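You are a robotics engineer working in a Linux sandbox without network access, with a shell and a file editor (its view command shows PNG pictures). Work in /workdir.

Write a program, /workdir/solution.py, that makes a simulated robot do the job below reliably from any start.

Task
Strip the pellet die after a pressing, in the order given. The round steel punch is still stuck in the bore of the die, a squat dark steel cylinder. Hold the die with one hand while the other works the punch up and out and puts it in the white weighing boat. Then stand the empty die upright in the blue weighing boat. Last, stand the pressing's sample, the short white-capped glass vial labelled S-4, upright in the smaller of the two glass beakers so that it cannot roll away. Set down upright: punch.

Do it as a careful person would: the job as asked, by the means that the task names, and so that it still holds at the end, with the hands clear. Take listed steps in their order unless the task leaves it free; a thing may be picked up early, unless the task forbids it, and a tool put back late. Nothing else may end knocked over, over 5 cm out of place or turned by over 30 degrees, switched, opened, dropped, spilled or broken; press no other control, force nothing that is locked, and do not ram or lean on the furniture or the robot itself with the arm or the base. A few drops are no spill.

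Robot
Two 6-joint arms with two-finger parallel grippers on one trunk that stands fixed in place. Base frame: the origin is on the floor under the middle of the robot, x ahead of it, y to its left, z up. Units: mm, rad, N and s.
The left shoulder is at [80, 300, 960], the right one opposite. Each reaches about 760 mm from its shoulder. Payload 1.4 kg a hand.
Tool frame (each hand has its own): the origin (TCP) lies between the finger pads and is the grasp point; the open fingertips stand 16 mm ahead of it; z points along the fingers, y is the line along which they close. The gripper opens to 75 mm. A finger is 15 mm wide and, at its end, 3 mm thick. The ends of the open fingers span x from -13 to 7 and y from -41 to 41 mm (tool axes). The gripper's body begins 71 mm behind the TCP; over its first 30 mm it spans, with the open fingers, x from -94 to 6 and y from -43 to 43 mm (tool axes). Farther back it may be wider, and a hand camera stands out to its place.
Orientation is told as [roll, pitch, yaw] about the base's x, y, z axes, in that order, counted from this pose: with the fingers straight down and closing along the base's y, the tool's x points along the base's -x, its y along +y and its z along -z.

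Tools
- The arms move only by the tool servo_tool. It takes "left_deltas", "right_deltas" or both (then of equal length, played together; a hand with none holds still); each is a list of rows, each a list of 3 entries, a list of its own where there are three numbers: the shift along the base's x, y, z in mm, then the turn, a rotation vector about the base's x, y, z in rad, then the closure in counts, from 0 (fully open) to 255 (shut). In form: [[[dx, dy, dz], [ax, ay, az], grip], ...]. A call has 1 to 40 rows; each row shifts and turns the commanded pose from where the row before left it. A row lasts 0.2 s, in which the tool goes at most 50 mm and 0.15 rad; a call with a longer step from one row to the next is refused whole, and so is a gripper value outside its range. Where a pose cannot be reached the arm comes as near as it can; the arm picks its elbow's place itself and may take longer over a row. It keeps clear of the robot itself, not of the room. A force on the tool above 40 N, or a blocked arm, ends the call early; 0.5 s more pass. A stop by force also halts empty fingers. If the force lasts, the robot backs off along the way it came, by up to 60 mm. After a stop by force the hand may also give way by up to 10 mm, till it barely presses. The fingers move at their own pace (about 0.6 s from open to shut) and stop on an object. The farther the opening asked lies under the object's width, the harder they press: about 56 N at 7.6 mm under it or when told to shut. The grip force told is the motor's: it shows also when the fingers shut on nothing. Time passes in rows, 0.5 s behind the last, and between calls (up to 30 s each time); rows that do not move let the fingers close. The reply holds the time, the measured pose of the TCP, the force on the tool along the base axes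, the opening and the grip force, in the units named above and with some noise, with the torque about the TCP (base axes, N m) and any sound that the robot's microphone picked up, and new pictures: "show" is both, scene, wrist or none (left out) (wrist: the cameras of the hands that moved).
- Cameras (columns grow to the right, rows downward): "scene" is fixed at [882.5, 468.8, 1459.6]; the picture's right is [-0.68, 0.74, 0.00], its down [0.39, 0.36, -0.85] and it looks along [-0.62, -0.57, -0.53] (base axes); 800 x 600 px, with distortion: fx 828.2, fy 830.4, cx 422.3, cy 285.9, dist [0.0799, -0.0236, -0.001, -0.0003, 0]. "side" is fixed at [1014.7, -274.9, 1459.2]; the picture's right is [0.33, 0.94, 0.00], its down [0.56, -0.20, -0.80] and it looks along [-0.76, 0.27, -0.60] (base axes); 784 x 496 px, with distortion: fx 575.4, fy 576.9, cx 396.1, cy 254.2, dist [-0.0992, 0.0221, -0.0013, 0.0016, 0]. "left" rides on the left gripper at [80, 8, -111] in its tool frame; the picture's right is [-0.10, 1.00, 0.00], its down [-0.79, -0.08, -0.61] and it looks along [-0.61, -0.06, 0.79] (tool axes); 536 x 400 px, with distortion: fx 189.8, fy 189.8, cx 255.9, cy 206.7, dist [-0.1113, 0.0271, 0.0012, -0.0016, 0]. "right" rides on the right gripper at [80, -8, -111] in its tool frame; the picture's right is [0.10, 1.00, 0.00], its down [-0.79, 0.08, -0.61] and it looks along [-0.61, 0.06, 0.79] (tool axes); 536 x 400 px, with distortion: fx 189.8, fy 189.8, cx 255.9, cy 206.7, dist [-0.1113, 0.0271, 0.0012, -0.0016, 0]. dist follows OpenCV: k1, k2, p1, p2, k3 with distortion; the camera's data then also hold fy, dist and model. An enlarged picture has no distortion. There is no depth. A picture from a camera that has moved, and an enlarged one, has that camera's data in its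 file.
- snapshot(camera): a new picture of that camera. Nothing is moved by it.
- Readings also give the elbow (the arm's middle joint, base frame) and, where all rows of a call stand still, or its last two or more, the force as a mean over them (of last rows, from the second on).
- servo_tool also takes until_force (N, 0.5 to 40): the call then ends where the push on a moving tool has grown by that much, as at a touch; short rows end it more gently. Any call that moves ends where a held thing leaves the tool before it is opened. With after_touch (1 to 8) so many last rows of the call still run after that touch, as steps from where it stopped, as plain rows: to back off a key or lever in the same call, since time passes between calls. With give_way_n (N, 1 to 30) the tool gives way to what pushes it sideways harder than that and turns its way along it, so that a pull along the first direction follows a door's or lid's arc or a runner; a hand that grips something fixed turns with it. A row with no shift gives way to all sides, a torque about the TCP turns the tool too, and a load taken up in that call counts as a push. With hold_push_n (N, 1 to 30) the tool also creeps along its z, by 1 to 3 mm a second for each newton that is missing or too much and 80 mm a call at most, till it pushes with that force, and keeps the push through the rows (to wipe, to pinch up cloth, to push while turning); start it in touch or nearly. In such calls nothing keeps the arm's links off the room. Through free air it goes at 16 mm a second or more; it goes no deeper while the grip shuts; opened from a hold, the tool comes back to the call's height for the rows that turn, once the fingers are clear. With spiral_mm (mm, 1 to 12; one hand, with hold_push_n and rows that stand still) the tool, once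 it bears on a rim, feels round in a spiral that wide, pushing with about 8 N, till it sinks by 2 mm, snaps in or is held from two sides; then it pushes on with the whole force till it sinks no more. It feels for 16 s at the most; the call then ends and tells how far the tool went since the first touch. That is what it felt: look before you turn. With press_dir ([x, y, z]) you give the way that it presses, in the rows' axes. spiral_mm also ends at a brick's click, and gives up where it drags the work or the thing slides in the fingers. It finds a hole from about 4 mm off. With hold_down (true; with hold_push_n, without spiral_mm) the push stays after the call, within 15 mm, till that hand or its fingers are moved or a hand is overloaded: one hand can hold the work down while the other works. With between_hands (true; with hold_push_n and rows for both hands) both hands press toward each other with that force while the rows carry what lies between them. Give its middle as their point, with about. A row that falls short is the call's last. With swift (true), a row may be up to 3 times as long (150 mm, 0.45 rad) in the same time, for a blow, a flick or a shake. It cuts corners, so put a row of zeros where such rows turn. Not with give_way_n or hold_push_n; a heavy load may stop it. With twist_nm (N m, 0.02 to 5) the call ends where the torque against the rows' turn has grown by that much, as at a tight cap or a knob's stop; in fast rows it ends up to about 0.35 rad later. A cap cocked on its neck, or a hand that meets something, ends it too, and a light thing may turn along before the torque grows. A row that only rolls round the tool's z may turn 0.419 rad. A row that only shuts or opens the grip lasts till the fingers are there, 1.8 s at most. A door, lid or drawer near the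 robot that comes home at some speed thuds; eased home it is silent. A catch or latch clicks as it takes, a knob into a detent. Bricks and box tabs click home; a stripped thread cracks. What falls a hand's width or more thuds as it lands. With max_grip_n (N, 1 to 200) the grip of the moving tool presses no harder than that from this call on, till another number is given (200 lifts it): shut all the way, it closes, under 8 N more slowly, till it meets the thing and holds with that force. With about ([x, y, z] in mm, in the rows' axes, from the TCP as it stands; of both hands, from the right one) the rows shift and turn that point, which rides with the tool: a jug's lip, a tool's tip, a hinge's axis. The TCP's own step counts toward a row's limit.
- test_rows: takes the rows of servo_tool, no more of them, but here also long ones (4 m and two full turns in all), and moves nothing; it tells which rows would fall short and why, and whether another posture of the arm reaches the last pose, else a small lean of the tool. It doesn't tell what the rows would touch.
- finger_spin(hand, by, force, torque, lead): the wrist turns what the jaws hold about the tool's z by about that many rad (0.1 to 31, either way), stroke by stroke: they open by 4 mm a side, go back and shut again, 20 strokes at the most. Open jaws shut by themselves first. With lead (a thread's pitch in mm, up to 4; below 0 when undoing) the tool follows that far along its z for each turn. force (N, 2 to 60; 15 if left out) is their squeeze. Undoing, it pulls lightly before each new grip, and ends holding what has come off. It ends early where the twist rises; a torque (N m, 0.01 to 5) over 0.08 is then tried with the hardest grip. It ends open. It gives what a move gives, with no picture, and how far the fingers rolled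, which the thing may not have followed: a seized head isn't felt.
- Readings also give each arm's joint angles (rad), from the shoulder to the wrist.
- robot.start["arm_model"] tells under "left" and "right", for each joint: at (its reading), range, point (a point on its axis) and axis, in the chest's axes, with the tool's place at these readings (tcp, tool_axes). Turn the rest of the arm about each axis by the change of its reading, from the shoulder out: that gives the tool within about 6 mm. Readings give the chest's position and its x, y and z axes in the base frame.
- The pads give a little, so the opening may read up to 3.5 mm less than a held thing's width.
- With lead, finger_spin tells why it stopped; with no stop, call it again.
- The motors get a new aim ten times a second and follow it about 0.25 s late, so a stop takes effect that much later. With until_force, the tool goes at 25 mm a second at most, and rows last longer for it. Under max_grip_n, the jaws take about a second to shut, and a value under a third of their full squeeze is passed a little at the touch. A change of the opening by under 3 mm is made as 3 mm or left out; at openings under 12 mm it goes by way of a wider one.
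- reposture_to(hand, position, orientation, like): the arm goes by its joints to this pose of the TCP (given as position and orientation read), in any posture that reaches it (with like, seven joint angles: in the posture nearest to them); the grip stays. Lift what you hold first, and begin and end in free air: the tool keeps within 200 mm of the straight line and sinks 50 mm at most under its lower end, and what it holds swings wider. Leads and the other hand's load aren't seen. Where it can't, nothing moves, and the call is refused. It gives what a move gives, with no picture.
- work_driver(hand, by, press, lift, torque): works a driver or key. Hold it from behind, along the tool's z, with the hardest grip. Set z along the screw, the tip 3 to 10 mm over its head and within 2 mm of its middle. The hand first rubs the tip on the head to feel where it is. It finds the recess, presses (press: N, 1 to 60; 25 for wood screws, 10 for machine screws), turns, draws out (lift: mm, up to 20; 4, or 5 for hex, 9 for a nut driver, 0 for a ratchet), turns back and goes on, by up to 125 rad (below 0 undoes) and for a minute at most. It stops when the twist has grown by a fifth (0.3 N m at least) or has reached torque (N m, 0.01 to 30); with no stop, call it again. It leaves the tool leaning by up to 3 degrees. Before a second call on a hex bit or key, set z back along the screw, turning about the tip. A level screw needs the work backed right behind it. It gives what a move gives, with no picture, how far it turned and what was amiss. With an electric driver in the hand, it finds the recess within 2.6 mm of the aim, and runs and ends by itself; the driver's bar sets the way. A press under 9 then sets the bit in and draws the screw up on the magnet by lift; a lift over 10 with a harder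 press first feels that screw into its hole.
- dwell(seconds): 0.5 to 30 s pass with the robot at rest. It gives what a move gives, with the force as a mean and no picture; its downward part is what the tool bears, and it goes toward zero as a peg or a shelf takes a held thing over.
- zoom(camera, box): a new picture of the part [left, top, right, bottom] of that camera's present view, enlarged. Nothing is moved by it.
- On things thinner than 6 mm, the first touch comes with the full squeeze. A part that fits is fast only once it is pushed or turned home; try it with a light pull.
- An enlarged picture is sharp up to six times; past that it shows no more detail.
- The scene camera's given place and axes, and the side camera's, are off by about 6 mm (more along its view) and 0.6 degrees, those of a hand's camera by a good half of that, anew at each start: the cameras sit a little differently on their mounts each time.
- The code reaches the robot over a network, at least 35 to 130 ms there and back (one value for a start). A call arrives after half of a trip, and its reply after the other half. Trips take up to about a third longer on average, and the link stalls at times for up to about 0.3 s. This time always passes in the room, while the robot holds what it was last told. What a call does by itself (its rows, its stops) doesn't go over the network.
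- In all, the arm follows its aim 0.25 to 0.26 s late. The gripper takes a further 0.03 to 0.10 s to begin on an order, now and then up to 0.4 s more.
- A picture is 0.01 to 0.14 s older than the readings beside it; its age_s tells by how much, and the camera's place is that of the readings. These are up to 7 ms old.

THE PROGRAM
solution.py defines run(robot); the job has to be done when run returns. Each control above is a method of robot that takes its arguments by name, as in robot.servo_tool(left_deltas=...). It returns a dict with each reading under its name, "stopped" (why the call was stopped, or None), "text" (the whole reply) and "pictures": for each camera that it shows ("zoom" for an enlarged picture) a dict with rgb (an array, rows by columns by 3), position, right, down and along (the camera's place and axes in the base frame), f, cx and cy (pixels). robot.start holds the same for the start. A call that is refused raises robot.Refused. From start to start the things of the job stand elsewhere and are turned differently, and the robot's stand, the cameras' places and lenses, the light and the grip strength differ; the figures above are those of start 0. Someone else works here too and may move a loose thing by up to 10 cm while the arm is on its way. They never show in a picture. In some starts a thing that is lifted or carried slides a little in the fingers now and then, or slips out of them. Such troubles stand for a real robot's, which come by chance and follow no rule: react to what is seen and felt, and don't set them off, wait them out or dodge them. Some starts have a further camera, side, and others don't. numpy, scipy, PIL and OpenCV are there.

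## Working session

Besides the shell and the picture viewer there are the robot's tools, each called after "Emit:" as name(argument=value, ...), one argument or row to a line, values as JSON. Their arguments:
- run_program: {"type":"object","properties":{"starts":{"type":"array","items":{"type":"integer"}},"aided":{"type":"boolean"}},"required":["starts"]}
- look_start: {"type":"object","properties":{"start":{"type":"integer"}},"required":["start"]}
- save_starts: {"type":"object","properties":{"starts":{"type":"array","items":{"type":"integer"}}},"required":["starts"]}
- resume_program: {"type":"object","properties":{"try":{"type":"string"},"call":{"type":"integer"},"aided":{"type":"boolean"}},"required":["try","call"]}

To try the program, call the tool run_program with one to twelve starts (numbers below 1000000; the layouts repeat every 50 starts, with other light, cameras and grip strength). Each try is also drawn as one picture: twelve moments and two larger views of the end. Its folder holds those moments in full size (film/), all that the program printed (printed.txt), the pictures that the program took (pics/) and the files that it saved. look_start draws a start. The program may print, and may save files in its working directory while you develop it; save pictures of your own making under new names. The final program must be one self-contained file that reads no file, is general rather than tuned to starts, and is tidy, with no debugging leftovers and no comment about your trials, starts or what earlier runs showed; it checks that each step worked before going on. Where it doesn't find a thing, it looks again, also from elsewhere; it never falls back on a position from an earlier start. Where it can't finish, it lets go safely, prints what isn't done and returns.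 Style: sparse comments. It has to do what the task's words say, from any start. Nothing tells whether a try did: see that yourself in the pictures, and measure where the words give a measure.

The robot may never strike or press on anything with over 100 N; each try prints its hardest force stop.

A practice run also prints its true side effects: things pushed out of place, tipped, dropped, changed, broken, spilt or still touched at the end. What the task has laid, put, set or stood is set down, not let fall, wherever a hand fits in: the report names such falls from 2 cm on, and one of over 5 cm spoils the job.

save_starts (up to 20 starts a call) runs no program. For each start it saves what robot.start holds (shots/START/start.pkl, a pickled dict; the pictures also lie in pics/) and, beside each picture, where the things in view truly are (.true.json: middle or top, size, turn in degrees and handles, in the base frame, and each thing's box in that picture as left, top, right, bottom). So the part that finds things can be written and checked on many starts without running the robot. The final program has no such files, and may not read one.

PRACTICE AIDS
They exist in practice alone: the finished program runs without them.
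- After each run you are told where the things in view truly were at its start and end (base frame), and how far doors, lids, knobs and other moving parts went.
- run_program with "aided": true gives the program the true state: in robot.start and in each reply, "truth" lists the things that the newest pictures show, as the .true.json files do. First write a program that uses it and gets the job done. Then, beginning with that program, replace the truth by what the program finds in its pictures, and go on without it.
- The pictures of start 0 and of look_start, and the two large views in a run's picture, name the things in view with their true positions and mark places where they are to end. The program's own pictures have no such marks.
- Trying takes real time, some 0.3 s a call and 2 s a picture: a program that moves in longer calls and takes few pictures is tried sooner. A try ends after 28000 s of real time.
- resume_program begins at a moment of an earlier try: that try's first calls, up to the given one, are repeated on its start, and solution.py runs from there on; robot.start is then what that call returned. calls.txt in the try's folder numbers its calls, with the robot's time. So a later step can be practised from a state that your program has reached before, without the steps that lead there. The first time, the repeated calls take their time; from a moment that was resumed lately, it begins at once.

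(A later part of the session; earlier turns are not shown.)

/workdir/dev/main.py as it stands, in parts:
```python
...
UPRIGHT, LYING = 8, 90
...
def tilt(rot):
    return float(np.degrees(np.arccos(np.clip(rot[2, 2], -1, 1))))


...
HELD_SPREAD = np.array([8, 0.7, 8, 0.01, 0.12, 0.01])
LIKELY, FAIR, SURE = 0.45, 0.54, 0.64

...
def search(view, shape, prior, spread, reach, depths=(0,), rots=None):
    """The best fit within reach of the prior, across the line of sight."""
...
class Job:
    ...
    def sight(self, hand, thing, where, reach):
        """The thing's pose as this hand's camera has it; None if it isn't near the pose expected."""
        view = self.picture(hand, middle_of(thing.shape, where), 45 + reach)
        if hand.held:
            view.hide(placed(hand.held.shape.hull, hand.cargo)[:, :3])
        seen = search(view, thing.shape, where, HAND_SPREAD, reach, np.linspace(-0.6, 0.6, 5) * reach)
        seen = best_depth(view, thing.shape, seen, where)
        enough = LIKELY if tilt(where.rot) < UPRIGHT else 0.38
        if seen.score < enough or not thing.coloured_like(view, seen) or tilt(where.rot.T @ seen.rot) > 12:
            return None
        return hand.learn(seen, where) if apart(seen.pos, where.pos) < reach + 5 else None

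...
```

Emit:
run_program(
  starts=[11,12,13,14,15,16,18,19,20,21],
  aided=true,
)

```text
start 11: the program ran to its end; ended at 233 s after 221 calls; force stops 0; side effects: none; picture: runs/021_start11/film.png
truly, at the start (base frame, mm): pellet die middle [450.0, 0.0, 880.0], turned -90.0 degrees; die punch middle [450.0, 0.0, 893.0], turned -90.0 degrees; weighing boat middle [381.0, 288.0, 870.0], turned -27.0 degrees; weighing boat middle [530.0, -140.0, 870.0], turned -40.0 degrees; vial middle [410.0, -200.0, 890.0], turned -90.0 degrees; small beaker middle [572.0, -281.0, 898.0], turned -11.0 degrees; vial cap middle [410.0, -200.0, 917.0], turned -90.0 degrees; stirring rod middle [630.0, -350.0, 863.0], turned -88.0 degrees; teaspoon middle [640.0, 230.0, 867.0], turned -86.0 degrees; pellet press power button middle [730.0, -405.0, 955.0], slid to -0.0 (shut 0.0, open 2.0); tall vial middle [650.0, 450.0, 908.0], turned -90.0 degrees; vial cap middle [650.0, 450.0, 953.0], turned -90.0 degrees; pellet press release button middle [757.0, -405.0, 976.0], slid to -0.0 (shut 0.0, open 2.0); top bench unit drawer middle [600.0, -600.0, 688.0], slid to 0.0 (shut 0.0, open 475.0); pellet press start button middle [785.0, -405.0, 998.0], slid to -0.0 (shut 0.0, open 2.0); vortex mixer middle [717.0, -570.0, 897.0], turned -90.0 degrees
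truly, at the end (base frame, mm): pellet die middle [530.0, -140.0, 887.0], turned -111.0 degrees; die punch middle [380.0, 288.0, 889.0], turned -110.0 degrees; weighing boat middle [382.0, 288.0, 870.0], turned -27.0 degrees; weighing boat middle [530.0, -140.0, 870.0], turned -40.0 degrees; vial middle [579.0, -282.0, 893.0], turned -105.0 degrees; small beaker middle [572.0, -281.0, 898.0], turned -11.0 degrees; vial cap middle [579.0, -282.0, 920.0], turned -105.0 degrees; vial cap middle [650.0, 450.0, 953.0], turned -90.0 degrees; stirring rod middle [630.0, -350.0, 863.0], turned -88.0 degrees; tall vial middle [650.0, 450.0, 908.0], turned -90.0 degrees; teaspoon middle [640.0, 230.0, 867.0], turned -86.0 degrees; pellet press power button middle [730.0, -405.0, 955.0], slid to -0.0 (shut 0.0, open 2.0); pellet press release button middle [757.0, -405.0, 976.0], slid to -0.0 (shut 0.0, open 2.0)
truly, parts that move: pellet press power button slides from 0 (shut) to 2 (open) mm: -0 at the start, -0 to -0 on the way, -0 at the end; pellet press release button slides from 0 (shut) to 2 (open) mm: -0 at the start, -0 to -0 on the way, -0 at the end; top bench unit drawer slides from 0 (shut) to 475 (open) mm: 0 at the start, 0 to 0 on the way, 0 at the end; pellet press start button slides from 0 (shut) to 2 (open) mm: -0 at the start, -0 to -0 on the way, -0 at the end; balance tare button slides from 0 (shut) to 2 (open) mm: -0 at the start, -0 to -0 on the way, -0 at the end; pellet press guard door turns from 0 (shut) to 115 (open) degrees: 0 at the start, 0 to 0 on the way, 0 at the end; mixer cup slides from 0 (shut) to 3 (open) mm: -0 at the start, -0 to -0 on the way, -0 at the end
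Setback: the punch left the fingers.
Setback: the punch isn't where it was.
Done: the punch, the die and the vial stand in their places.

start 12: the program ran to its end; ended at 156 s after 157 calls; force stops 0; side effects: none; picture: runs/021_start12/film.png
truly, at the start (base frame, mm): pellet die middle [500.0, -50.0, 880.0], turned -90.0 degrees; die punch middle [500.0, -50.0, 893.0], turned -90.0 degrees; weighing boat middle [430.0, 204.0, 870.0], turned -176.0 degrees; weighing boat middle [636.0, -45.0, 870.0], turned -161.0 degrees; vial middle [460.0, -250.0, 890.0], turned -90.0 degrees; small beaker middle [585.0, -220.0, 898.0], turned -173.0 degrees; vial cap middle [460.0, -250.0, 917.0], turned -90.0 degrees; tall vial middle [700.0, 400.0, 908.0], turned -90.0 degrees; vial cap middle [700.0, 400.0, 953.0], turned -90.0 degrees; teaspoon middle [690.0, 180.0, 867.0], turned -86.0 degrees; stirring rod middle [680.0, -400.0, 863.0], turned -88.0 degrees; tall vial middle [700.0, 577.0, 911.0], turned -80.0 degrees; vial cap middle [700.0, 577.0, 956.0], turned -80.0 degrees; vial middle [700.0, 608.0, 893.0], turned -88.0 degrees; vial cap middle [700.0, 608.0, 920.0], turned -88.0 degrees; balance tare button middle [802.0, 150.0, 917.0], slid to -0.0 (shut 0.0, open 2.0)
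truly, at the end (base frame, mm): pellet die middle [638.0, -44.0, 887.0], turned -96.0 degrees; die punch middle [425.0, 207.0, 889.0], turned -35.0 degrees; weighing boat middle [432.0, 203.0, 870.0], turned -176.0 degrees; weighing boat middle [638.0, -44.0, 870.0], turned -161.0 degrees; vial middle [590.0, -220.0, 893.0], turned -90.0 degrees; small beaker middle [585.0, -220.0, 898.0], turned -173.0 degrees; vial cap middle [590.0, -220.0, 920.0], turned -90.0 degrees; vial cap middle [700.0, 400.0, 953.0], turned -90.0 degrees; tall vial middle [700.0, 400.0, 908.0], turned -90.0 degrees; stirring rod middle [680.0, -400.0, 863.0], turned -88.0 degrees; vial cap middle [700.0, 577.0, 956.0], turned -80.0 degrees; teaspoon middle [690.0, 180.0, 867.0], turned -86.0 degrees
truly, parts that move: balance tare button slides from 0 (shut) to 2 (open) mm: -0 at the start, -0 to -0 on the way, -0 at the end; balance right door slides from 0 (shut) to 150 (open) mm: 0 at the start, 0 to 0 on the way, 0 at the end; pellet press power button slides from 0 (shut) to 2 (open) mm: -0 at the start, -0 to -0 on the way, -0 at the end; pellet press release button slides from 0 (shut) to 2 (open) mm: -0 at the start, -0 to -0 on the way, -0 at the end; pellet press start button slides from 0 (shut) to 2 (open) mm: -0 at the start, -0 to -0 on the way, -0 at the end; pellet press guard door turns from 0 (shut) to 115 (open) degrees: 0 at the start, 0 to 0 on the way, 0 at the end; mixer cup slides from 0 (shut) to 3 (open) mm: -0 at the start, -0 to -0 on the way, -0 at the end
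Done: the punch, the die and the vial stand in their places.

start 13: the program ran to its end; ended at 135 s after 130 calls; force stops 0; side effects: none; picture: runs/021_start13/film.png
truly, at the start (base frame, mm): pellet die middle [450.0, -50.0, 880.0], turned -90.0 degrees; die punch middle [450.0, -50.0, 893.0], turned -90.0 degrees; weighing boat middle [368.0, 159.0, 870.0], turned -148.0 degrees; weighing boat middle [539.0, -105.0, 870.0], turned -64.0 degrees; vial middle [410.0, -250.0, 890.0], turned -90.0 degrees; small beaker middle [523.0, -276.0, 898.0], turned 131.0 degrees; vial cap middle [410.0, -250.0, 917.0], turned -90.0 degrees; tall vial middle [650.0, 400.0, 908.0], turned -90.0 degrees; teaspoon middle [640.0, 180.0, 867.0], turned -86.0 degrees; vial cap middle [650.0, 400.0, 953.0], turned -90.0 degrees; stirring rod middle [630.0, -400.0, 863.0], turned -88.0 degrees; tall vial middle [650.0, 577.0, 911.0], turned -80.0 degrees; vial cap middle [650.0, 577.0, 956.0], turned -80.0 degrees; balance tare button middle [752.0, 150.0, 917.0], slid to -0.0 (shut 0.0, open 2.0); vial middle [650.0, 608.0, 893.0], turned -88.0 degrees; vial cap middle [650.0, 608.0, 920.0], turned -88.0 degrees
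truly, at the end (base frame, mm): pellet die middle [539.0, -106.0, 887.0], turned -90.0 degrees; die punch middle [368.0, 159.0, 889.0], turned -71.0 degrees; weighing boat middle [370.0, 158.0, 870.0], turned -148.0 degrees; weighing boat middle [539.0, -105.0, 870.0], turned -64.0 degrees; vial middle [522.0, -276.0, 893.0], turned -95.0 degrees; small beaker middle [523.0, -276.0, 898.0], turned 131.0 degrees; vial cap middle [522.0, -276.0, 920.0], turned -95.0 degrees; vial cap middle [650.0, 400.0, 953.0], turned -90.0 degrees; tall vial middle [650.0, 400.0, 908.0], turned -90.0 degrees; stirring rod middle [630.0, -400.0, 863.0], turned -88.0 degrees; teaspoon middle [640.0, 180.0, 867.0], turned -86.0 degrees; vial cap middle [650.0, 577.0, 956.0], turned -80.0 degrees; tall vial middle [650.0, 577.0, 911.0], turned -80.0 degrees; vial cap middle [650.0, 608.0, 920.0], turned -88.0 degrees; vial middle [650.0, 608.0, 893.0], turned -88.0 degrees
truly, parts that move: balance tare button slides from 0 (shut) to 2 (open) mm: -0 at the start, -0 to -0 on the way, -0 at the end; pellet press power button slides from 0 (shut) to 2 (open) mm: -0 at the start, -0 to -0 on the way, -0 at the end; pellet press release button slides from 0 (shut) to 2 (open) mm: -0 at the start, -0 to -0 on the way, -0 at the end; mixer cup slides from 0 (shut) to 3 (open) mm: -0 at the start, -0 to -0 on the way, -0 at the end
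Done: the punch, the die and the vial stand in their places.

start 14: the program ran to its end; ended at 140 s after 138 calls; force stops 0; side effects: none; picture: runs/021_start14/film.png
truly, at the start (base frame, mm): pellet die middle [450.0, -50.0, 880.0], turned -90.0 degrees; die punch middle [450.0, -50.0, 893.0], turned -90.0 degrees; weighing boat middle [382.0, 175.0, 870.0], turned 45.0 degrees; weighing boat middle [547.0, -110.0, 870.0], turned 38.0 degrees; vial middle [410.0, -250.0, 890.0], turned -90.0 degrees; small beaker middle [532.0, -246.0, 898.0], turned -87.0 degrees; vial cap middle [410.0, -250.0, 917.0], turned -90.0 degrees; tall vial middle [650.0, 400.0, 908.0], turned -90.0 degrees; vial cap middle [650.0, 400.0, 953.0], turned -90.0 degrees; teaspoon middle [640.0, 180.0, 867.0], turned -86.0 degrees; stirring rod middle [630.0, -400.0, 863.0], turned -88.0 degrees; tall vial middle [650.0, 577.0, 911.0], turned -80.0 degrees; vial cap middle [650.0, 577.0, 956.0], turned -80.0 degrees; balance tare button middle [752.0, 150.0, 917.0], slid to -0.0 (shut 0.0, open 2.0); vial middle [650.0, 608.0, 893.0], turned -88.0 degrees; vial cap middle [650.0, 608.0, 920.0], turned -88.0 degrees
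truly, at the end (base frame, mm): pellet die middle [546.0, -111.0, 887.0], turned -95.0 degrees; die punch middle [381.0, 176.0, 889.0], turned -48.0 degrees; weighing boat middle [384.0, 174.0, 870.0], turned 45.0 degrees; weighing boat middle [546.0, -111.0, 870.0], turned 38.0 degrees; vial middle [533.0, -247.0, 893.0], turned -94.0 degrees; small beaker middle [532.0, -246.0, 898.0], turned -87.0 degrees; vial cap middle [533.0, -247.0, 920.0], turned -94.0 degrees; vial cap middle [650.0, 400.0, 953.0], turned -90.0 degrees; tall vial middle [650.0, 400.0, 908.0], turned -90.0 degrees; stirring rod middle [630.0, -400.0, 863.0], turned -88.0 degrees; teaspoon middle [640.0, 180.0, 867.0], turned -86.0 degrees; vial cap middle [650.0, 577.0, 956.0], turned -80.0 degrees; pellet press power button middle [730.0, -455.0, 955.0], slid to -0.0 (shut 0.0, open 2.0); tall vial middle [650.0, 577.0, 911.0], turned -80.0 degrees; vial cap middle [650.0, 608.0, 920.0], turned -88.0 degrees; pellet press release button middle [757.0, -455.0, 976.0], slid to -0.0 (shut 0.0, open 2.0)
truly, parts that move: balance tare button slides from 0 (shut) to 2 (open) mm: -0 at the start, -0 to -0 on the way, -0 at the end; pellet press power button slides from 0 (shut) to 2 (open) mm: -0 at the start, -0 to -0 on the way, -0 at the end; pellet press release button slides from 0 (shut) to 2 (open) mm: -0 at the start, -0 to -0 on the way, -0 at the end; pellet press guard door turns from 0 (shut) to 115 (open) degrees: 0 at the start, 0 to 0 on the way, 0 at the end; pellet press start button slides from 0 (shut) to 2 (open) mm: -0 at the start, -0 to -0 on the way, -0 at the end; pellet press ram slides from 0 (shut) to 10 (open) mm: -0 at the start, -0 to -0 on the way, -0 at the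 end
Done: the punch, the die and the vial stand in their places.

start 15: the program ran to its end; ended at 149 s after 147 calls; force stops 0; side effects: none; picture: runs/021_start15/film.png
truly, at the start (base frame, mm): pellet die middle [500.0, -50.0, 880.0], turned -90.0 degrees; die punch middle [500.0, -50.0, 893.0], turned -90.0 degrees; weighing boat middle [432.0, 247.0, 870.0], turned 21.0 degrees; weighing boat middle [592.0, 29.0, 870.0], turned 59.0 degrees; vial middle [460.0, -250.0, 890.0], turned -90.0 degrees; small beaker middle [596.0, -200.0, 898.0], turned 22.0 degrees; vial cap middle [460.0, -250.0, 917.0], turned -90.0 degrees; stirring rod middle [680.0, -400.0, 863.0], turned -88.0 degrees; tall vial middle [700.0, 400.0, 908.0], turned -90.0 degrees; teaspoon middle [690.0, 180.0, 867.0], turned -86.0 degrees; vial cap middle [700.0, 400.0, 953.0], turned -90.0 degrees
truly, at the end (base frame, mm): pellet die middle [592.0, 32.0, 887.0], turned -79.0 degrees; die punch middle [430.0, 246.0, 889.0], turned -35.0 degrees; weighing boat middle [432.0, 247.0, 870.0], turned 21.0 degrees; weighing boat middle [592.0, 32.0, 870.0], turned 61.0 degrees; vial middle [603.0, -198.0, 893.0], turned -90.0 degrees; small beaker middle [596.0, -200.0, 898.0], turned 22.0 degrees; vial cap middle [603.0, -198.0, 920.0], turned -90.0 degrees; vial cap middle [700.0, 400.0, 953.0], turned -90.0 degrees; stirring rod middle [680.0, -400.0, 863.0], turned -88.0 degrees; tall vial middle [700.0, 400.0, 908.0], turned -90.0 degrees; teaspoon middle [690.0, 180.0, 867.0], turned -86.0 degrees; vial cap middle [700.0, 577.0, 956.0], turned -80.0 degrees
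truly, parts that move: balance tare button slides from 0 (shut) to 2 (open) mm: -0 at the start, -0 to -0 on the way, -0 at the end; balance right door slides from 0 (shut) to 150 (open) mm: 0 at the start, 0 to 0 on the way, 0 at the end; pellet press power button slides from 0 (shut) to 2 (open) mm: -0 at the start, -0 to -0 on the way, -0 at the end; pellet press guard door turns from 0 (shut) to 115 (open) degrees: 0 at the start, 0 to 0 on the way, 0 at the end; mixer cup slides from 0 (shut) to 3 (open) mm: -0 at the start, -0 to -0 on the way, -0 at the end
Done: the punch, the die and the vial stand in their places.

start 16: the program ran to its end; ended at 203 s after 220 calls; force stops 0; side effects: none; picture: runs/021_start16/film.png
truly, at the start (base frame, mm): pellet die middle [450.0, 50.0, 880.0], turned -90.0 degrees; die punch middle [450.0, 50.0, 893.0], turned -90.0 degrees; weighing boat middle [494.0, 275.0, 870.0], turned -36.0 degrees; weighing boat middle [589.0, 147.0, 870.0], turned 25.0 degrees; vial middle [410.0, -150.0, 890.0], turned -90.0 degrees; small beaker middle [485.0, -59.0, 898.0], turned 116.0 degrees; vial cap middle [410.0, -150.0, 917.0], turned -90.0 degrees; stirring rod middle [630.0, -300.0, 863.0], turned -88.0 degrees; teaspoon middle [640.0, 280.0, 867.0], turned -86.0 degrees; tall vial middle [650.0, 500.0, 908.0], turned -90.0 degrees; vial cap middle [650.0, 500.0, 953.0], turned -90.0 degrees; balance tare button middle [752.0, 250.0, 917.0], slid to -0.0 (shut 0.0, open 2.0); top bench unit drawer middle [600.0, -550.0, 688.0], slid to 0.0 (shut 0.0, open 475.0); vortex mixer middle [717.0, -520.0, 897.0], turned -90.0 degrees; mixer cup middle [720.0, -520.0, 942.0], slid to -0.0 (shut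 0.0, open 3.0); magnetic stir bar middle [641.0, -640.0, 864.0], turned -70.0 degrees
truly, at the end (base frame, mm): pellet die middle [587.0, 148.0, 887.0], turned -76.0 degrees; die punch middle [487.0, 276.0, 889.0], turned -11.0 degrees; weighing boat middle [495.0, 275.0, 870.0], turned -36.0 degrees; weighing boat middle [587.0, 148.0, 870.0], turned 25.0 degrees; vial middle [485.0, -57.0, 893.0], turned -81.0 degrees; small beaker middle [484.0, -59.0, 898.0], turned 116.0 degrees; vial cap middle [485.0, -57.0, 920.0], turned -81.0 degrees; stirring rod middle [630.0, -300.0, 863.0], turned -88.0 degrees; vial cap middle [650.0, 500.0, 953.0], turned -90.0 degrees; teaspoon middle [640.0, 280.0, 867.0], turned -86.0 degrees; tall vial middle [650.0, 500.0, 908.0], turned -90.0 degrees
truly, parts that move: balance tare button slides from 0 (shut) to 2 (open) mm: -0 at the start, -0 to -0 on the way, -0 at the end; top bench unit drawer slides from 0 (shut) to 475 (open) mm: 0 at the start, 0 to 0 on the way, 0 at the end; mixer cup slides from 0 (shut) to 3 (open) mm: -0 at the start, -0 to -0 on the way, -0 at the end; pellet press power button slides from 0 (shut) to 2 (open) mm: -0 at the start, -0 to -0 on the way, -0 at the end; pellet press release button slides from 0 (shut) to 2 (open) mm: -0 at the start, -0 to -0 on the way, -0 at the end; pellet press guard door turns from 0 (shut) to 115 (open) degrees: 0 at the start, 0 to 0 on the way, 0 at the end; pellet press start button slides from 0 (shut) to 2 (open) mm: -0 at the start, -0 to -0 on the way, -0 at the end; balance right door slides from 0 (shut) to 150 (open) mm: 0 at the start, 0 to 0 on the way, 0 at the end
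Done: the punch, the die and the vial stand in their places.

start 18: the program ran to its end; ended at 176 s after 165 calls; force stops 0; side effects: none; picture: runs/021_start18/film.png
truly, at the start (base frame, mm): pellet die middle [500.0, -50.0, 880.0], turned -90.0 degrees; die punch middle [500.0, -50.0, 893.0], turned -90.0 degrees; weighing boat middle [504.0, 272.0, 870.0], turned 98.0 degrees; weighing boat middle [639.0, -15.0, 870.0], turned -118.0 degrees; vial middle [460.0, -250.0, 890.0], turned -90.0 degrees; small beaker middle [508.0, -173.0, 898.0], turned -139.0 degrees; vial cap middle [460.0, -250.0, 917.0], turned -90.0 degrees; tall vial middle [700.0, 400.0, 908.0], turned -90.0 degrees; vial cap middle [700.0, 400.0, 953.0], turned -90.0 degrees; teaspoon middle [690.0, 180.0, 867.0], turned -86.0 degrees; stirring rod middle [680.0, -400.0, 863.0], turned -88.0 degrees; tall vial middle [700.0, 577.0, 911.0], turned -80.0 degrees; vial cap middle [700.0, 577.0, 956.0], turned -80.0 degrees; vial middle [700.0, 608.0, 893.0], turned -88.0 degrees; vial cap middle [700.0, 608.0, 920.0], turned -88.0 degrees; balance tare button middle [802.0, 150.0, 917.0], slid to -0.0 (shut 0.0, open 2.0)
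truly, at the end (base frame, mm): pellet die middle [639.0, -17.0, 887.0], turned -91.0 degrees; die punch middle [505.0, 273.0, 889.0], turned 6.0 degrees; weighing boat middle [505.0, 272.0, 870.0], turned 98.0 degrees; weighing boat middle [639.0, -17.0, 870.0], turned -119.0 degrees; vial middle [522.0, -255.0, 893.0], turned -74.0 degrees; small beaker middle [518.0, -259.0, 898.0], turned -140.0 degrees; vial cap middle [522.0, -255.0, 920.0], turned -74.0 degrees; vial cap middle [700.0, 400.0, 953.0], turned -90.0 degrees; stirring rod middle [680.0, -400.0, 863.0], turned -88.0 degrees; tall vial middle [700.0, 400.0, 908.0], turned -90.0 degrees; teaspoon middle [690.0, 180.0, 867.0], turned -86.0 degrees
truly, parts that move: balance tare button slides from 0 (shut) to 2 (open) mm: -0 at the start, -0 to -0 on the way, -0 at the end; balance right door slides from 0 (shut) to 150 (open) mm: 0 at the start, 0 to 0 on the way, 0 at the end; pellet press power button slides from 0 (shut) to 2 (open) mm: -0 at the start, -0 to -0 on the way, -0 at the end; pellet press guard door turns from 0 (shut) to 115 (open) degrees: 0 at the start, 0 to 0 on the way, 0 at the end; mixer cup slides from 0 (shut) to 3 (open) mm: -0 at the start, -0 to -0 on the way, -0 at the end
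Done: the punch, the die and the vial stand in their places.

start 19: the program ran to its end; ended at 152 s after 143 calls; force stops 0; side effects: none; picture: runs/021_start19/film.png
truly, at the start (base frame, mm): pellet die middle [450.0, 50.0, 880.0], turned -90.0 degrees; die punch middle [450.0, 50.0, 893.0], turned -90.0 degrees; weighing boat middle [508.0, 267.0, 870.0], turned -75.0 degrees; weighing boat middle [596.0, -104.0, 870.0], turned 128.0 degrees; vial middle [410.0, -150.0, 890.0], turned -90.0 degrees; small beaker middle [504.0, -257.0, 898.0], turned 164.0 degrees; vial cap middle [410.0, -150.0, 917.0], turned -90.0 degrees; teaspoon middle [640.0, 280.0, 867.0], turned -86.0 degrees; tall vial middle [650.0, 500.0, 908.0], turned -90.0 degrees; stirring rod middle [630.0, -300.0, 863.0], turned -88.0 degrees; vial cap middle [650.0, 500.0, 953.0], turned -90.0 degrees; balance tare button middle [752.0, 250.0, 917.0], slid to -0.0 (shut 0.0, open 2.0); pellet press power button middle [730.0, -355.0, 955.0], slid to -0.0 (shut 0.0, open 2.0); top bench unit drawer middle [600.0, -550.0, 688.0], slid to 0.0 (shut 0.0, open 475.0)
truly, at the end (base frame, mm): pellet die middle [595.0, -105.0, 887.0], turned -110.0 degrees; die punch middle [505.0, 269.0, 889.0], turned -13.0 degrees; weighing boat middle [509.0, 267.0, 870.0], turned -75.0 degrees; weighing boat middle [594.0, -105.0, 870.0], turned 127.0 degrees; vial middle [506.0, -258.0, 893.0], turned -105.0 degrees; small beaker middle [504.0, -257.0, 898.0], turned 164.0 degrees; vial cap middle [506.0, -258.0, 920.0], turned -105.0 degrees; stirring rod middle [630.0, -300.0, 863.0], turned -88.0 degrees; teaspoon middle [640.0, 280.0, 867.0], turned -86.0 degrees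; vial cap middle [650.0, 500.0, 953.0], turned -90.0 degrees; tall vial middle [650.0, 500.0, 908.0], turned -90.0 degrees; pellet press power button middle [730.0, -355.0, 955.0], slid to -0.0 (shut 0.0, open 2.0); pellet press release button middle [757.0, -355.0, 976.0], slid to -0.0 (shut 0.0, open 2.0)
truly, parts that move: balance tare button slides from 0 (shut) to 2 (open) mm: -0 at the start, -0 to -0 on the way, -0 at the end; pellet press power button slides from 0 (shut) to 2 (open) mm: -0 at the start, -0 to -0 on the way, -0 at the end; top bench unit drawer slides from 0 (shut) to 475 (open) mm: 0 at the start, 0 to 0 on the way, 0 at the end; pellet press release button slides from 0 (shut) to 2 (open) mm: -0 at the start, -0 to -0 on the way, -0 at the end; mixer cup slides from 0 (shut) to 3 (open) mm: -0 at the start, -0 to -0 on the way, -0 at the end; pellet press guard door turns from 0 (shut) to 115 (open) degrees: 0 at the start, 0 to 0 on the way, 0 at the end; balance right door slides from 0 (shut) to 150 (open) mm: 0 at the start, 0 to 0 on the way, 0 at the end; pellet press start button slides from 0 (shut) to 2 (open) mm: -0 at the start, -0 to -0 on the way, -0 at the end
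Done: the punch, the die and the vial stand in their places.

start 20: the program ran to its end; ended at 203 s after 200 calls; force stops 0; side effects: none; picture: runs/021_start20/film.png
truly, at the start (base frame, mm): pellet die middle [450.0, 50.0, 880.0], turned -90.0 degrees; die punch middle [450.0, 50.0, 893.0], turned -90.0 degrees; weighing boat middle [503.0, 369.0, 870.0], turned 174.0 degrees; weighing boat middle [579.0, 104.0, 870.0], turned 159.0 degrees; vial middle [410.0, -150.0, 890.0], turned -90.0 degrees; small beaker middle [479.0, -271.0, 898.0], turned 151.0 degrees; vial cap middle [410.0, -150.0, 917.0], turned -90.0 degrees; teaspoon middle [640.0, 280.0, 867.0], turned -86.0 degrees; tall vial middle [650.0, 500.0, 908.0], turned -90.0 degrees; stirring rod middle [630.0, -300.0, 863.0], turned -88.0 degrees; vial cap middle [650.0, 500.0, 953.0], turned -90.0 degrees; balance tare button middle [752.0, 250.0, 917.0], slid to -0.0 (shut 0.0, open 2.0); pellet press power button middle [730.0, -355.0, 955.0], slid to -0.0 (shut 0.0, open 2.0); top bench unit drawer middle [600.0, -550.0, 688.0], slid to 0.0 (shut 0.0, open 475.0)
truly, at the end (base frame, mm): pellet die middle [578.0, 105.0, 887.0], turned -80.0 degrees; die punch middle [503.0, 369.0, 889.0], turned -53.0 degrees; weighing boat middle [506.0, 370.0, 870.0], turned 174.0 degrees; weighing boat middle [578.0, 105.0, 870.0], turned 159.0 degrees; vial middle [477.0, -268.0, 893.0], turned -104.0 degrees; small beaker middle [479.0, -270.0, 898.0], turned 151.0 degrees; vial cap middle [477.0, -268.0, 920.0], turned -104.0 degrees; stirring rod middle [630.0, -300.0, 863.0], turned -88.0 degrees; vial cap middle [650.0, 500.0, 953.0], turned -90.0 degrees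; teaspoon middle [640.0, 280.0, 867.0], turned -86.0 degrees; tall vial middle [650.0, 500.0, 908.0], turned -90.0 degrees; pellet press power button middle [730.0, -355.0, 955.0], slid to -0.0 (shut 0.0, open 2.0); pellet press release button middle [757.0, -355.0, 976.0], slid to -0.0 (shut 0.0, open 2.0); balance tare button middle [752.0, 250.0, 917.0], slid to -0.0 (shut 0.0, open 2.0)
truly, parts that move: balance tare button slides from 0 (shut) to 2 (open) mm: -0 at the start, -0 to -0 on the way, -0 at the end; pellet press power button slides from 0 (shut) to 2 (open) mm: -0 at the start, -0 to -0 on the way, -0 at the end; top bench unit drawer slides from 0 (shut) to 475 (open) mm: 0 at the start, 0 to 0 on the way, 0 at the end; pellet press release button slides from 0 (shut) to 2 (open) mm: -0 at the start, -0 to -0 on the way, -0 at the end; mixer cup slides from 0 (shut) to 3 (open) mm: -0 at the start, -0 to -0 on the way, -0 at the end; balance right door slides from 0 (shut) to 150 (open) mm: 0 at the start, 0 to 0 on the way, 0 at the end; pellet press start button slides from 0 (shut) to 2 (open) mm: -0 at the start, -0 to -0 on the way, -0 at the end; pellet press guard door turns from 0 (shut) to 115 (open) degrees: 0 at the start, 0 to 0 on the way, 0 at the end
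Setback: the punch left the fingers.
Setback: the punch left the fingers.
Done: the punch, the die and the vial stand in their places.

start 21: the program ran to its end; ended at 137 s after 134 calls; force stops 0; side effects: none; picture: runs/021_start21/film.png
truly, at the start (base frame, mm): pellet die middle [450.0, 0.0, 880.0], turned -90.0 degrees; die punch middle [450.0, 0.0, 893.0], turned -90.0 degrees; weighing boat middle [507.0, 209.0, 870.0], turned 154.0 degrees; weighing boat middle [587.0, 53.0, 870.0], turned -130.0 degrees; vial middle [410.0, -200.0, 890.0], turned -90.0 degrees; small beaker middle [561.0, -263.0, 898.0], turned -152.0 degrees; vial cap middle [410.0, -200.0, 917.0], turned -90.0 degrees; stirring rod middle [630.0, -350.0, 863.0], turned -88.0 degrees; teaspoon middle [640.0, 230.0, 867.0], turned -86.0 degrees; tall vial middle [650.0, 450.0, 908.0], turned -90.0 degrees; vial cap middle [650.0, 450.0, 953.0], turned -90.0 degrees; pellet press power button middle [730.0, -405.0, 955.0], slid to -0.0 (shut 0.0, open 2.0); balance tare button middle [752.0, 200.0, 917.0], slid to -0.0 (shut 0.0, open 2.0); pellet press release button middle [757.0, -405.0, 976.0], slid to -0.0 (shut 0.0, open 2.0); tall vial middle [650.0, 627.0, 911.0], turned -80.0 degrees; vial cap middle [650.0, 627.0, 956.0], turned -80.0 degrees
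truly, at the end (base frame, mm): pellet die middle [587.0, 53.0, 887.0], turned -75.0 degrees; die punch middle [507.0, 209.0, 889.0], turned -19.0 degrees; weighing boat middle [507.0, 209.0, 870.0], turned 154.0 degrees; weighing boat middle [587.0, 53.0, 870.0], turned -130.0 degrees; vial middle [562.0, -264.0, 893.0], turned -95.0 degrees; small beaker middle [561.0, -263.0, 898.0], turned -152.0 degrees; vial cap middle [562.0, -264.0, 920.0], turned -95.0 degrees; vial cap middle [650.0, 450.0, 953.0], turned -90.0 degrees; stirring rod middle [630.0, -350.0, 863.0], turned -88.0 degrees; tall vial middle [650.0, 450.0, 908.0], turned -90.0 degrees; teaspoon middle [640.0, 230.0, 867.0], turned -86.0 degrees; vial cap middle [650.0, 627.0, 956.0], turned -80.0 degrees; tall vial middle [650.0, 627.0, 911.0], turned -80.0 degrees
truly, parts that move: pellet press power button slides from 0 (shut) to 2 (open) mm: -0 at the start, -0 to -0 on the way, -0 at the end; balance tare button slides from 0 (shut) to 2 (open) mm: -0 at the start, -0 to -0 on the way, -0 at the end; pellet press release button slides from 0 (shut) to 2 (open) mm: -0 at the start, -0 to -0 on the way, -0 at the end; balance right door slides from 0 (shut) to 150 (open) mm: 0 at the start, 0 to 0 on the way, 0 at the end; pellet press guard door turns from 0 (shut) to 115 (open) degrees: 0 at the start, 0 to 0 on the way, 0 at the end; mixer cup slides from 0 (shut) to 3 (open) mm: -0 at the start, -0 to -0 on the way, -0 at the end
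Done: the punch, the die and the vial stand in their places.
```

```bash
cd /workdir; ./lg2 021_start11 'approach right die' | head -24; ./lg2 021_start20 'approach right die' | head -24; grep -hE 'MOVE off|STOPPED|TEXT' runs/021*/log.txt | cut -c1-130
```

```text
 4.6 #23 > approach right die 70 59 [0, 1]
 21.9 #28 > approach left die -95 63 [0, 1, 2, 3]
 35.1 #38 > approach right die 70 59 [2, 3]
 49.8 #50 STOPPED stopped in row 3 (left hand): the held thing left the tool; the commanded pose is now the measured one
 49.8 #50 ! pull the punch left the fingers
 61.4 #60 look_for_punch_in_die DIE
 61.4 #64 look_for_punch_in_die DIE
 61.4 #67 study[31] scene punch [462.4 17.2 902.6] axis [-0.22, 0.02, 0.97] 0.63 | true [446. 1. 923.] tilt 12
 61.4 #68 study[32] side punch [449.6 9.9 866.9] axis [-0.25, 0.1, 0.96] 0.44 | true [446. 1. 923.] tilt 12
 61.4 #68 > from_above left 120
 76.1 #70 study[33] left punch [460. 15.5 897.5] axis [-0.2, 0.07, 0.98] 0.52 | true [446. 1. 923.] tilt 12
 82.7 #71 stock B[ 539.7 -124.2] W[385.5 299.4] die [457.8 13.2] | vial [ 418.9 -186.4 859. ] | punch [462.8 17.6 903.2] TILT 12
 82.7 #71 > set_upright punch
 82.7 #71 plan_transfer punch g44   = (0.79 g44 left -35.61 30) 
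 82.7 #71 plan_transfer punch g44   = (0.79 g44 right 44.39 60) 
 82.7 #71 > approach left punch -35 30 [0, 1, 2, 3]
 99.8 #87 > put_aside left
111.1 #101 stock B[ 539.3 -124.8] W[385. 299.2] die [454.2 13.9] | vial [ 417.7 -188. 859. ] | punch [429.8 71.9]
111.1 #101 plan_transfer punch g44   white boat = (0.79 g44 left -50.00 30) 
111.1 #101 > approach left punch -50 30 [0, 1, 2, 3]
118.1 #105 ! pick the punch isn't where it was
121.6 #114 study[54] scene punch [493.5 82.2 877.8] axis [-0.68, -0.73, -0.03] 0.44 | true [480. 62. 885.] tilt 0
121.6 #115 study[55] side punch [457.4 101.5 875.3] axis [0.56, -0.76, 0.33] 0.29 | true [480. 62. 885.] tilt 0
121.6 #117 study[56] scene punch [487.2 75.5 861.2] axis [0.0, -0.0, 1.0] 0.71 | true [480. 62. 885.] tilt 0
 4.9 #23 > approach right die 95 59 [0, 1]
 25.1 #28 > approach left die -85 63 [0, 1, 2, 3]
 37.4 #38 > approach right die 95 59 [2, 3]
 55.7 #52 STOPPED stopped in row 11 (left hand): the held thing left the tool; the commanded pose is now the measured one
 68.9 #64 stock B[579.8 99.6] W[503.7 364.4] die [450.2 44.2] | vial [ 409.3 -158.2 859. ] | punch [446.7 123.7]
 68.9 #64 plan_transfer punch g44   white boat = (0.79 g44 left -40.00 30) 
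 68.9 #64 > approach left punch -40 30 [0, 1, 2, 3]
 83.2 #76 MOVE off left [-1.9 2. -3.6] calls 6 q [-23.4 16.9 102.6 31.3 -5.6 18.9]
 86.7 #80 > put left white boat
 89.7 #81 STOPPED stopped in row 10 (left hand): the held thing left the tool; the commanded pose is now the measured one
 89.7 #81 ! put the punch left the fingers
 92.1 #90 study[37] scene punch [486.5 262.3 859.2] axis [0.01, 0.0, 1.0] 0.74 | true [486. 267. 885.] tilt 0
 92.1 #90 stock B[579.8 99.8] W[503.7 364.5] die [450.2 44.2] | vial [ 409.3 -158.1 859. ] | punch [487.1 262.7]
 92.1 #90 plan_transfer punch g44   white boat = (0.79 g44 left 0.00 30) 
 92.1 #90 > approach left punch 0 30 [0, 1, 2, 3]
107.9 #102 > put left white boat
119.6 #115 MOVE off left [-2.9 -1.7 -2.7] calls 6 q [ 7.5 20.9 95. 34.7 1.5 7.2]
126.2 #125 stock B[579.8 99.8] W[506.8 365.] die [450.2 44.1] | vial [ 409.3 -158.2 859. ] | punch [503.4 364.3 863. ]
126.2 #125 plan_transfer die g31   blue boat = (0.79 g31 left -30.00 35) 
126.2 #125 > approach left die -30 35 [0, 1, 2, 3]
143.0 #139 > put left blue boat
159.9 #158 stock B[578.8 100.5] W[506.8 364.9] die [578.8 99.8 867. ] | vial [ 409.1 -158.6 859. ] | punch [503.2 364.2 863. ]
159.9 #158 plan_transfer vial g57   small beaker = (0.79 g57 right 20.00 22) 
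159.9 #158 > approach right vial 20 22 [0, 1, 2, 3]
 49.8 #50 STOPPED stopped in row 3 (left hand): the held thing left the tool; the commanded pose is now the measured one
173.9 #160   MOVE off right [-2.6 -2.4 -2.4] calls 6 q [36.7 32.9 81.8 37.1  2.7 -2.5]
223.9 #210   MOVE off right [-2.9 -0.5 -1.7] calls 6 q [ 1.  33.  74.  40.6  3.2 -2.9]
 33.3 #33   MOVE off left [-1.3  0.8 -1.3] calls 6 q [-27.7  44.   70.3  44.  -57.6  58.4]
 93.5 #88   MOVE off left [ 1.4 -1.9 -0.6] calls 6 q [-40.6  36.7  78.3  19.4   2.    1.1]
108.5 #105   MOVE off left [2.6 0.7 3.8] calls 6 q [-28.1  44.4  62.   27.2   0.8   2.6]
 28.4 #29   MOVE off right [-1.8 -1.4 -0.9] calls 6 q [29.8 33.4 80.  34.4  1.   0.4]
149.7 #138   MOVE off right [-2.2 -0.9  0.5] calls 6 q [ 8.4 14.7 98.  43.4 -7.6 19. ]
107.4 #96   MOVE off right [-1.4 -0.8 -1.2] calls 6 q [19.8 44.5 61.2 36.7  1.4 -1. ]
 55.7 #52 STOPPED stopped in row 11 (left hand): the held thing left the tool; the commanded pose is now the measured one
 55.7 #52   MOVE off left [ 7.2 -2.5 15.5] calls 1 q [ -6.3  19.1 105.7  30.4 -59.1  69.9]
 68.9 #58   MOVE off right [-3.5  2.5 14.9] calls 1 q [ -3.4 -18.9 105.5  57.1  -1.6   0.7]
 83.2 #76   MOVE off left [-1.9  2.  -3.6] calls 6 q [-23.4  16.9 102.6  31.3  -5.6  18.9]
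 89.7 #81 STOPPED stopped in row 10 (left hand): the held thing left the tool; the commanded pose is now the measured one
119.6 #115   MOVE off left [-2.9 -1.7 -2.7] calls 6 q [ 7.5 20.9 95.  34.7  1.5  7.2]
```

```bash
cd /workdir; cat > dev/margins.py <<'EOF'
import sys,re,glob,collections,numpy as np
D=collections.defaultdict(list)
for pat in sys.argv[1:]:
  for f in sorted(glob.glob(f'/workdir/runs/{pat}*/log.txt')):
    run=f.split('/')[-2]; ctx=''
    for l in open(f):
        if '> from_above' in l: ctx='hunt'
        if '> approach' in l or '> put ' in l: ctx='sight'
        m=re.search(r'(look|held)\[(\d+)\] (\w+) (\w+) ([\d.]+)',l)
        if m and m[3] in('left','right') and ctx=='sight' and m[4]!='OpenFingers': D[m[1],re.sub(r'\d+','',m[4])].append((float(m[5]),run[4:],int(m[2])))
        m=re.search(r'arrived \[([^\]]*)\]',l)
        if m: D['arrived','-'].append((-round(float(np.linalg.norm(np.array(m[1].split(),float))),1),run[4:],0))
for k,v in sorted(D.items()):
    v.sort(); print(k,len(v),'median %.2f'%v[len(v)//2][0],v[:4])
EOF
python dev/margins.py 020 021
```

```text
('arrived', '-') 76 median -1.00 [(-4.6, 'start8', 0), (-4.5, 'start20', 0), (-4.3, 'start11', 0), (-2.8, 'start9', 0)]
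('held', 'DIE') 48 median 0.59 [(0.49, 'start19', 28), (0.51, 'start19', 30), (0.52, 'start19', 26), (0.54, 'start7', 26)]
('held', 'LABELLED_VIAL') 53 median 0.53 [(0.31, 'start18', 56), (0.34, 'start18', 52), (0.35, 'start18', 54), (0.43, 'start20', 69)]
('held', 'LOADED') 6 median 0.60 [(0.59, 'start18', 10), (0.59, 'start18', 11), (0.59, 'start8', 19), (0.6, 'start8', 18)]
('held', 'PUNCH') 37 median 0.63 [(0.53, 'start8', 42), (0.53, 'start8', 44), (0.55, 'start15', 15), (0.57, 'start7', 14)]
('look', 'BEAKER') 33 median 0.63 [(0.45, 'start8', 69), (0.5, 'start12', 56), (0.5, 'start3', 41), (0.51, 'start15', 42)]
('look', 'BOAT') 65 median 0.76 [(0.25, 'start8', 31), (0.58, 'start3', 27), (0.61, 'start11', 61), (0.63, 'start7', 27)]
('look', 'DIE') 48 median 0.62 [(0.52, 'start7', 23), (0.53, 'start19', 23), (0.53, 'start7', 24), (0.54, 'start19', 25)]
('look', 'LOADED') 111 median 0.61 [(0.52, 'start19', 12), (0.52, 'start7', 11), (0.53, 'start19', 7), (0.53, 'start7', 10)]
('look', 'PUNCH') 14 median 0.73 [(0.22, 'start11', 46), (0.54, 'start11', 36), (0.55, 'start11', 34), (0.58, 'start11', 35)]
('look', 'VIAL') 57 median 0.68 [(0.56, 'start206', 70), (0.56, 'start206', 71), (0.58, 'start206', 72), (0.58, 'start8', 67)]
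```

```bash
cd /workdir/dev; python - <<'EOF'
s=open('main.py').read()
a="enough = LIKELY if tilt(where.rot) < UPRIGHT else 0.38"
assert a in s
s=s.replace(a,"enough = LIKELY if tilt(where.rot) < UPRIGHT and thing is not self.beaker else FAINT")
s=s.replace("LIKELY, FAIR, SURE = 0.45, 0.54, 0.64","FAINT, LIKELY, FAIR, SURE = 0.38, 0.45, 0.54, 0.64")
open('main.py','w').write(s)
EOF
cp main.py main_v6.py
```

```text
(no output)
```

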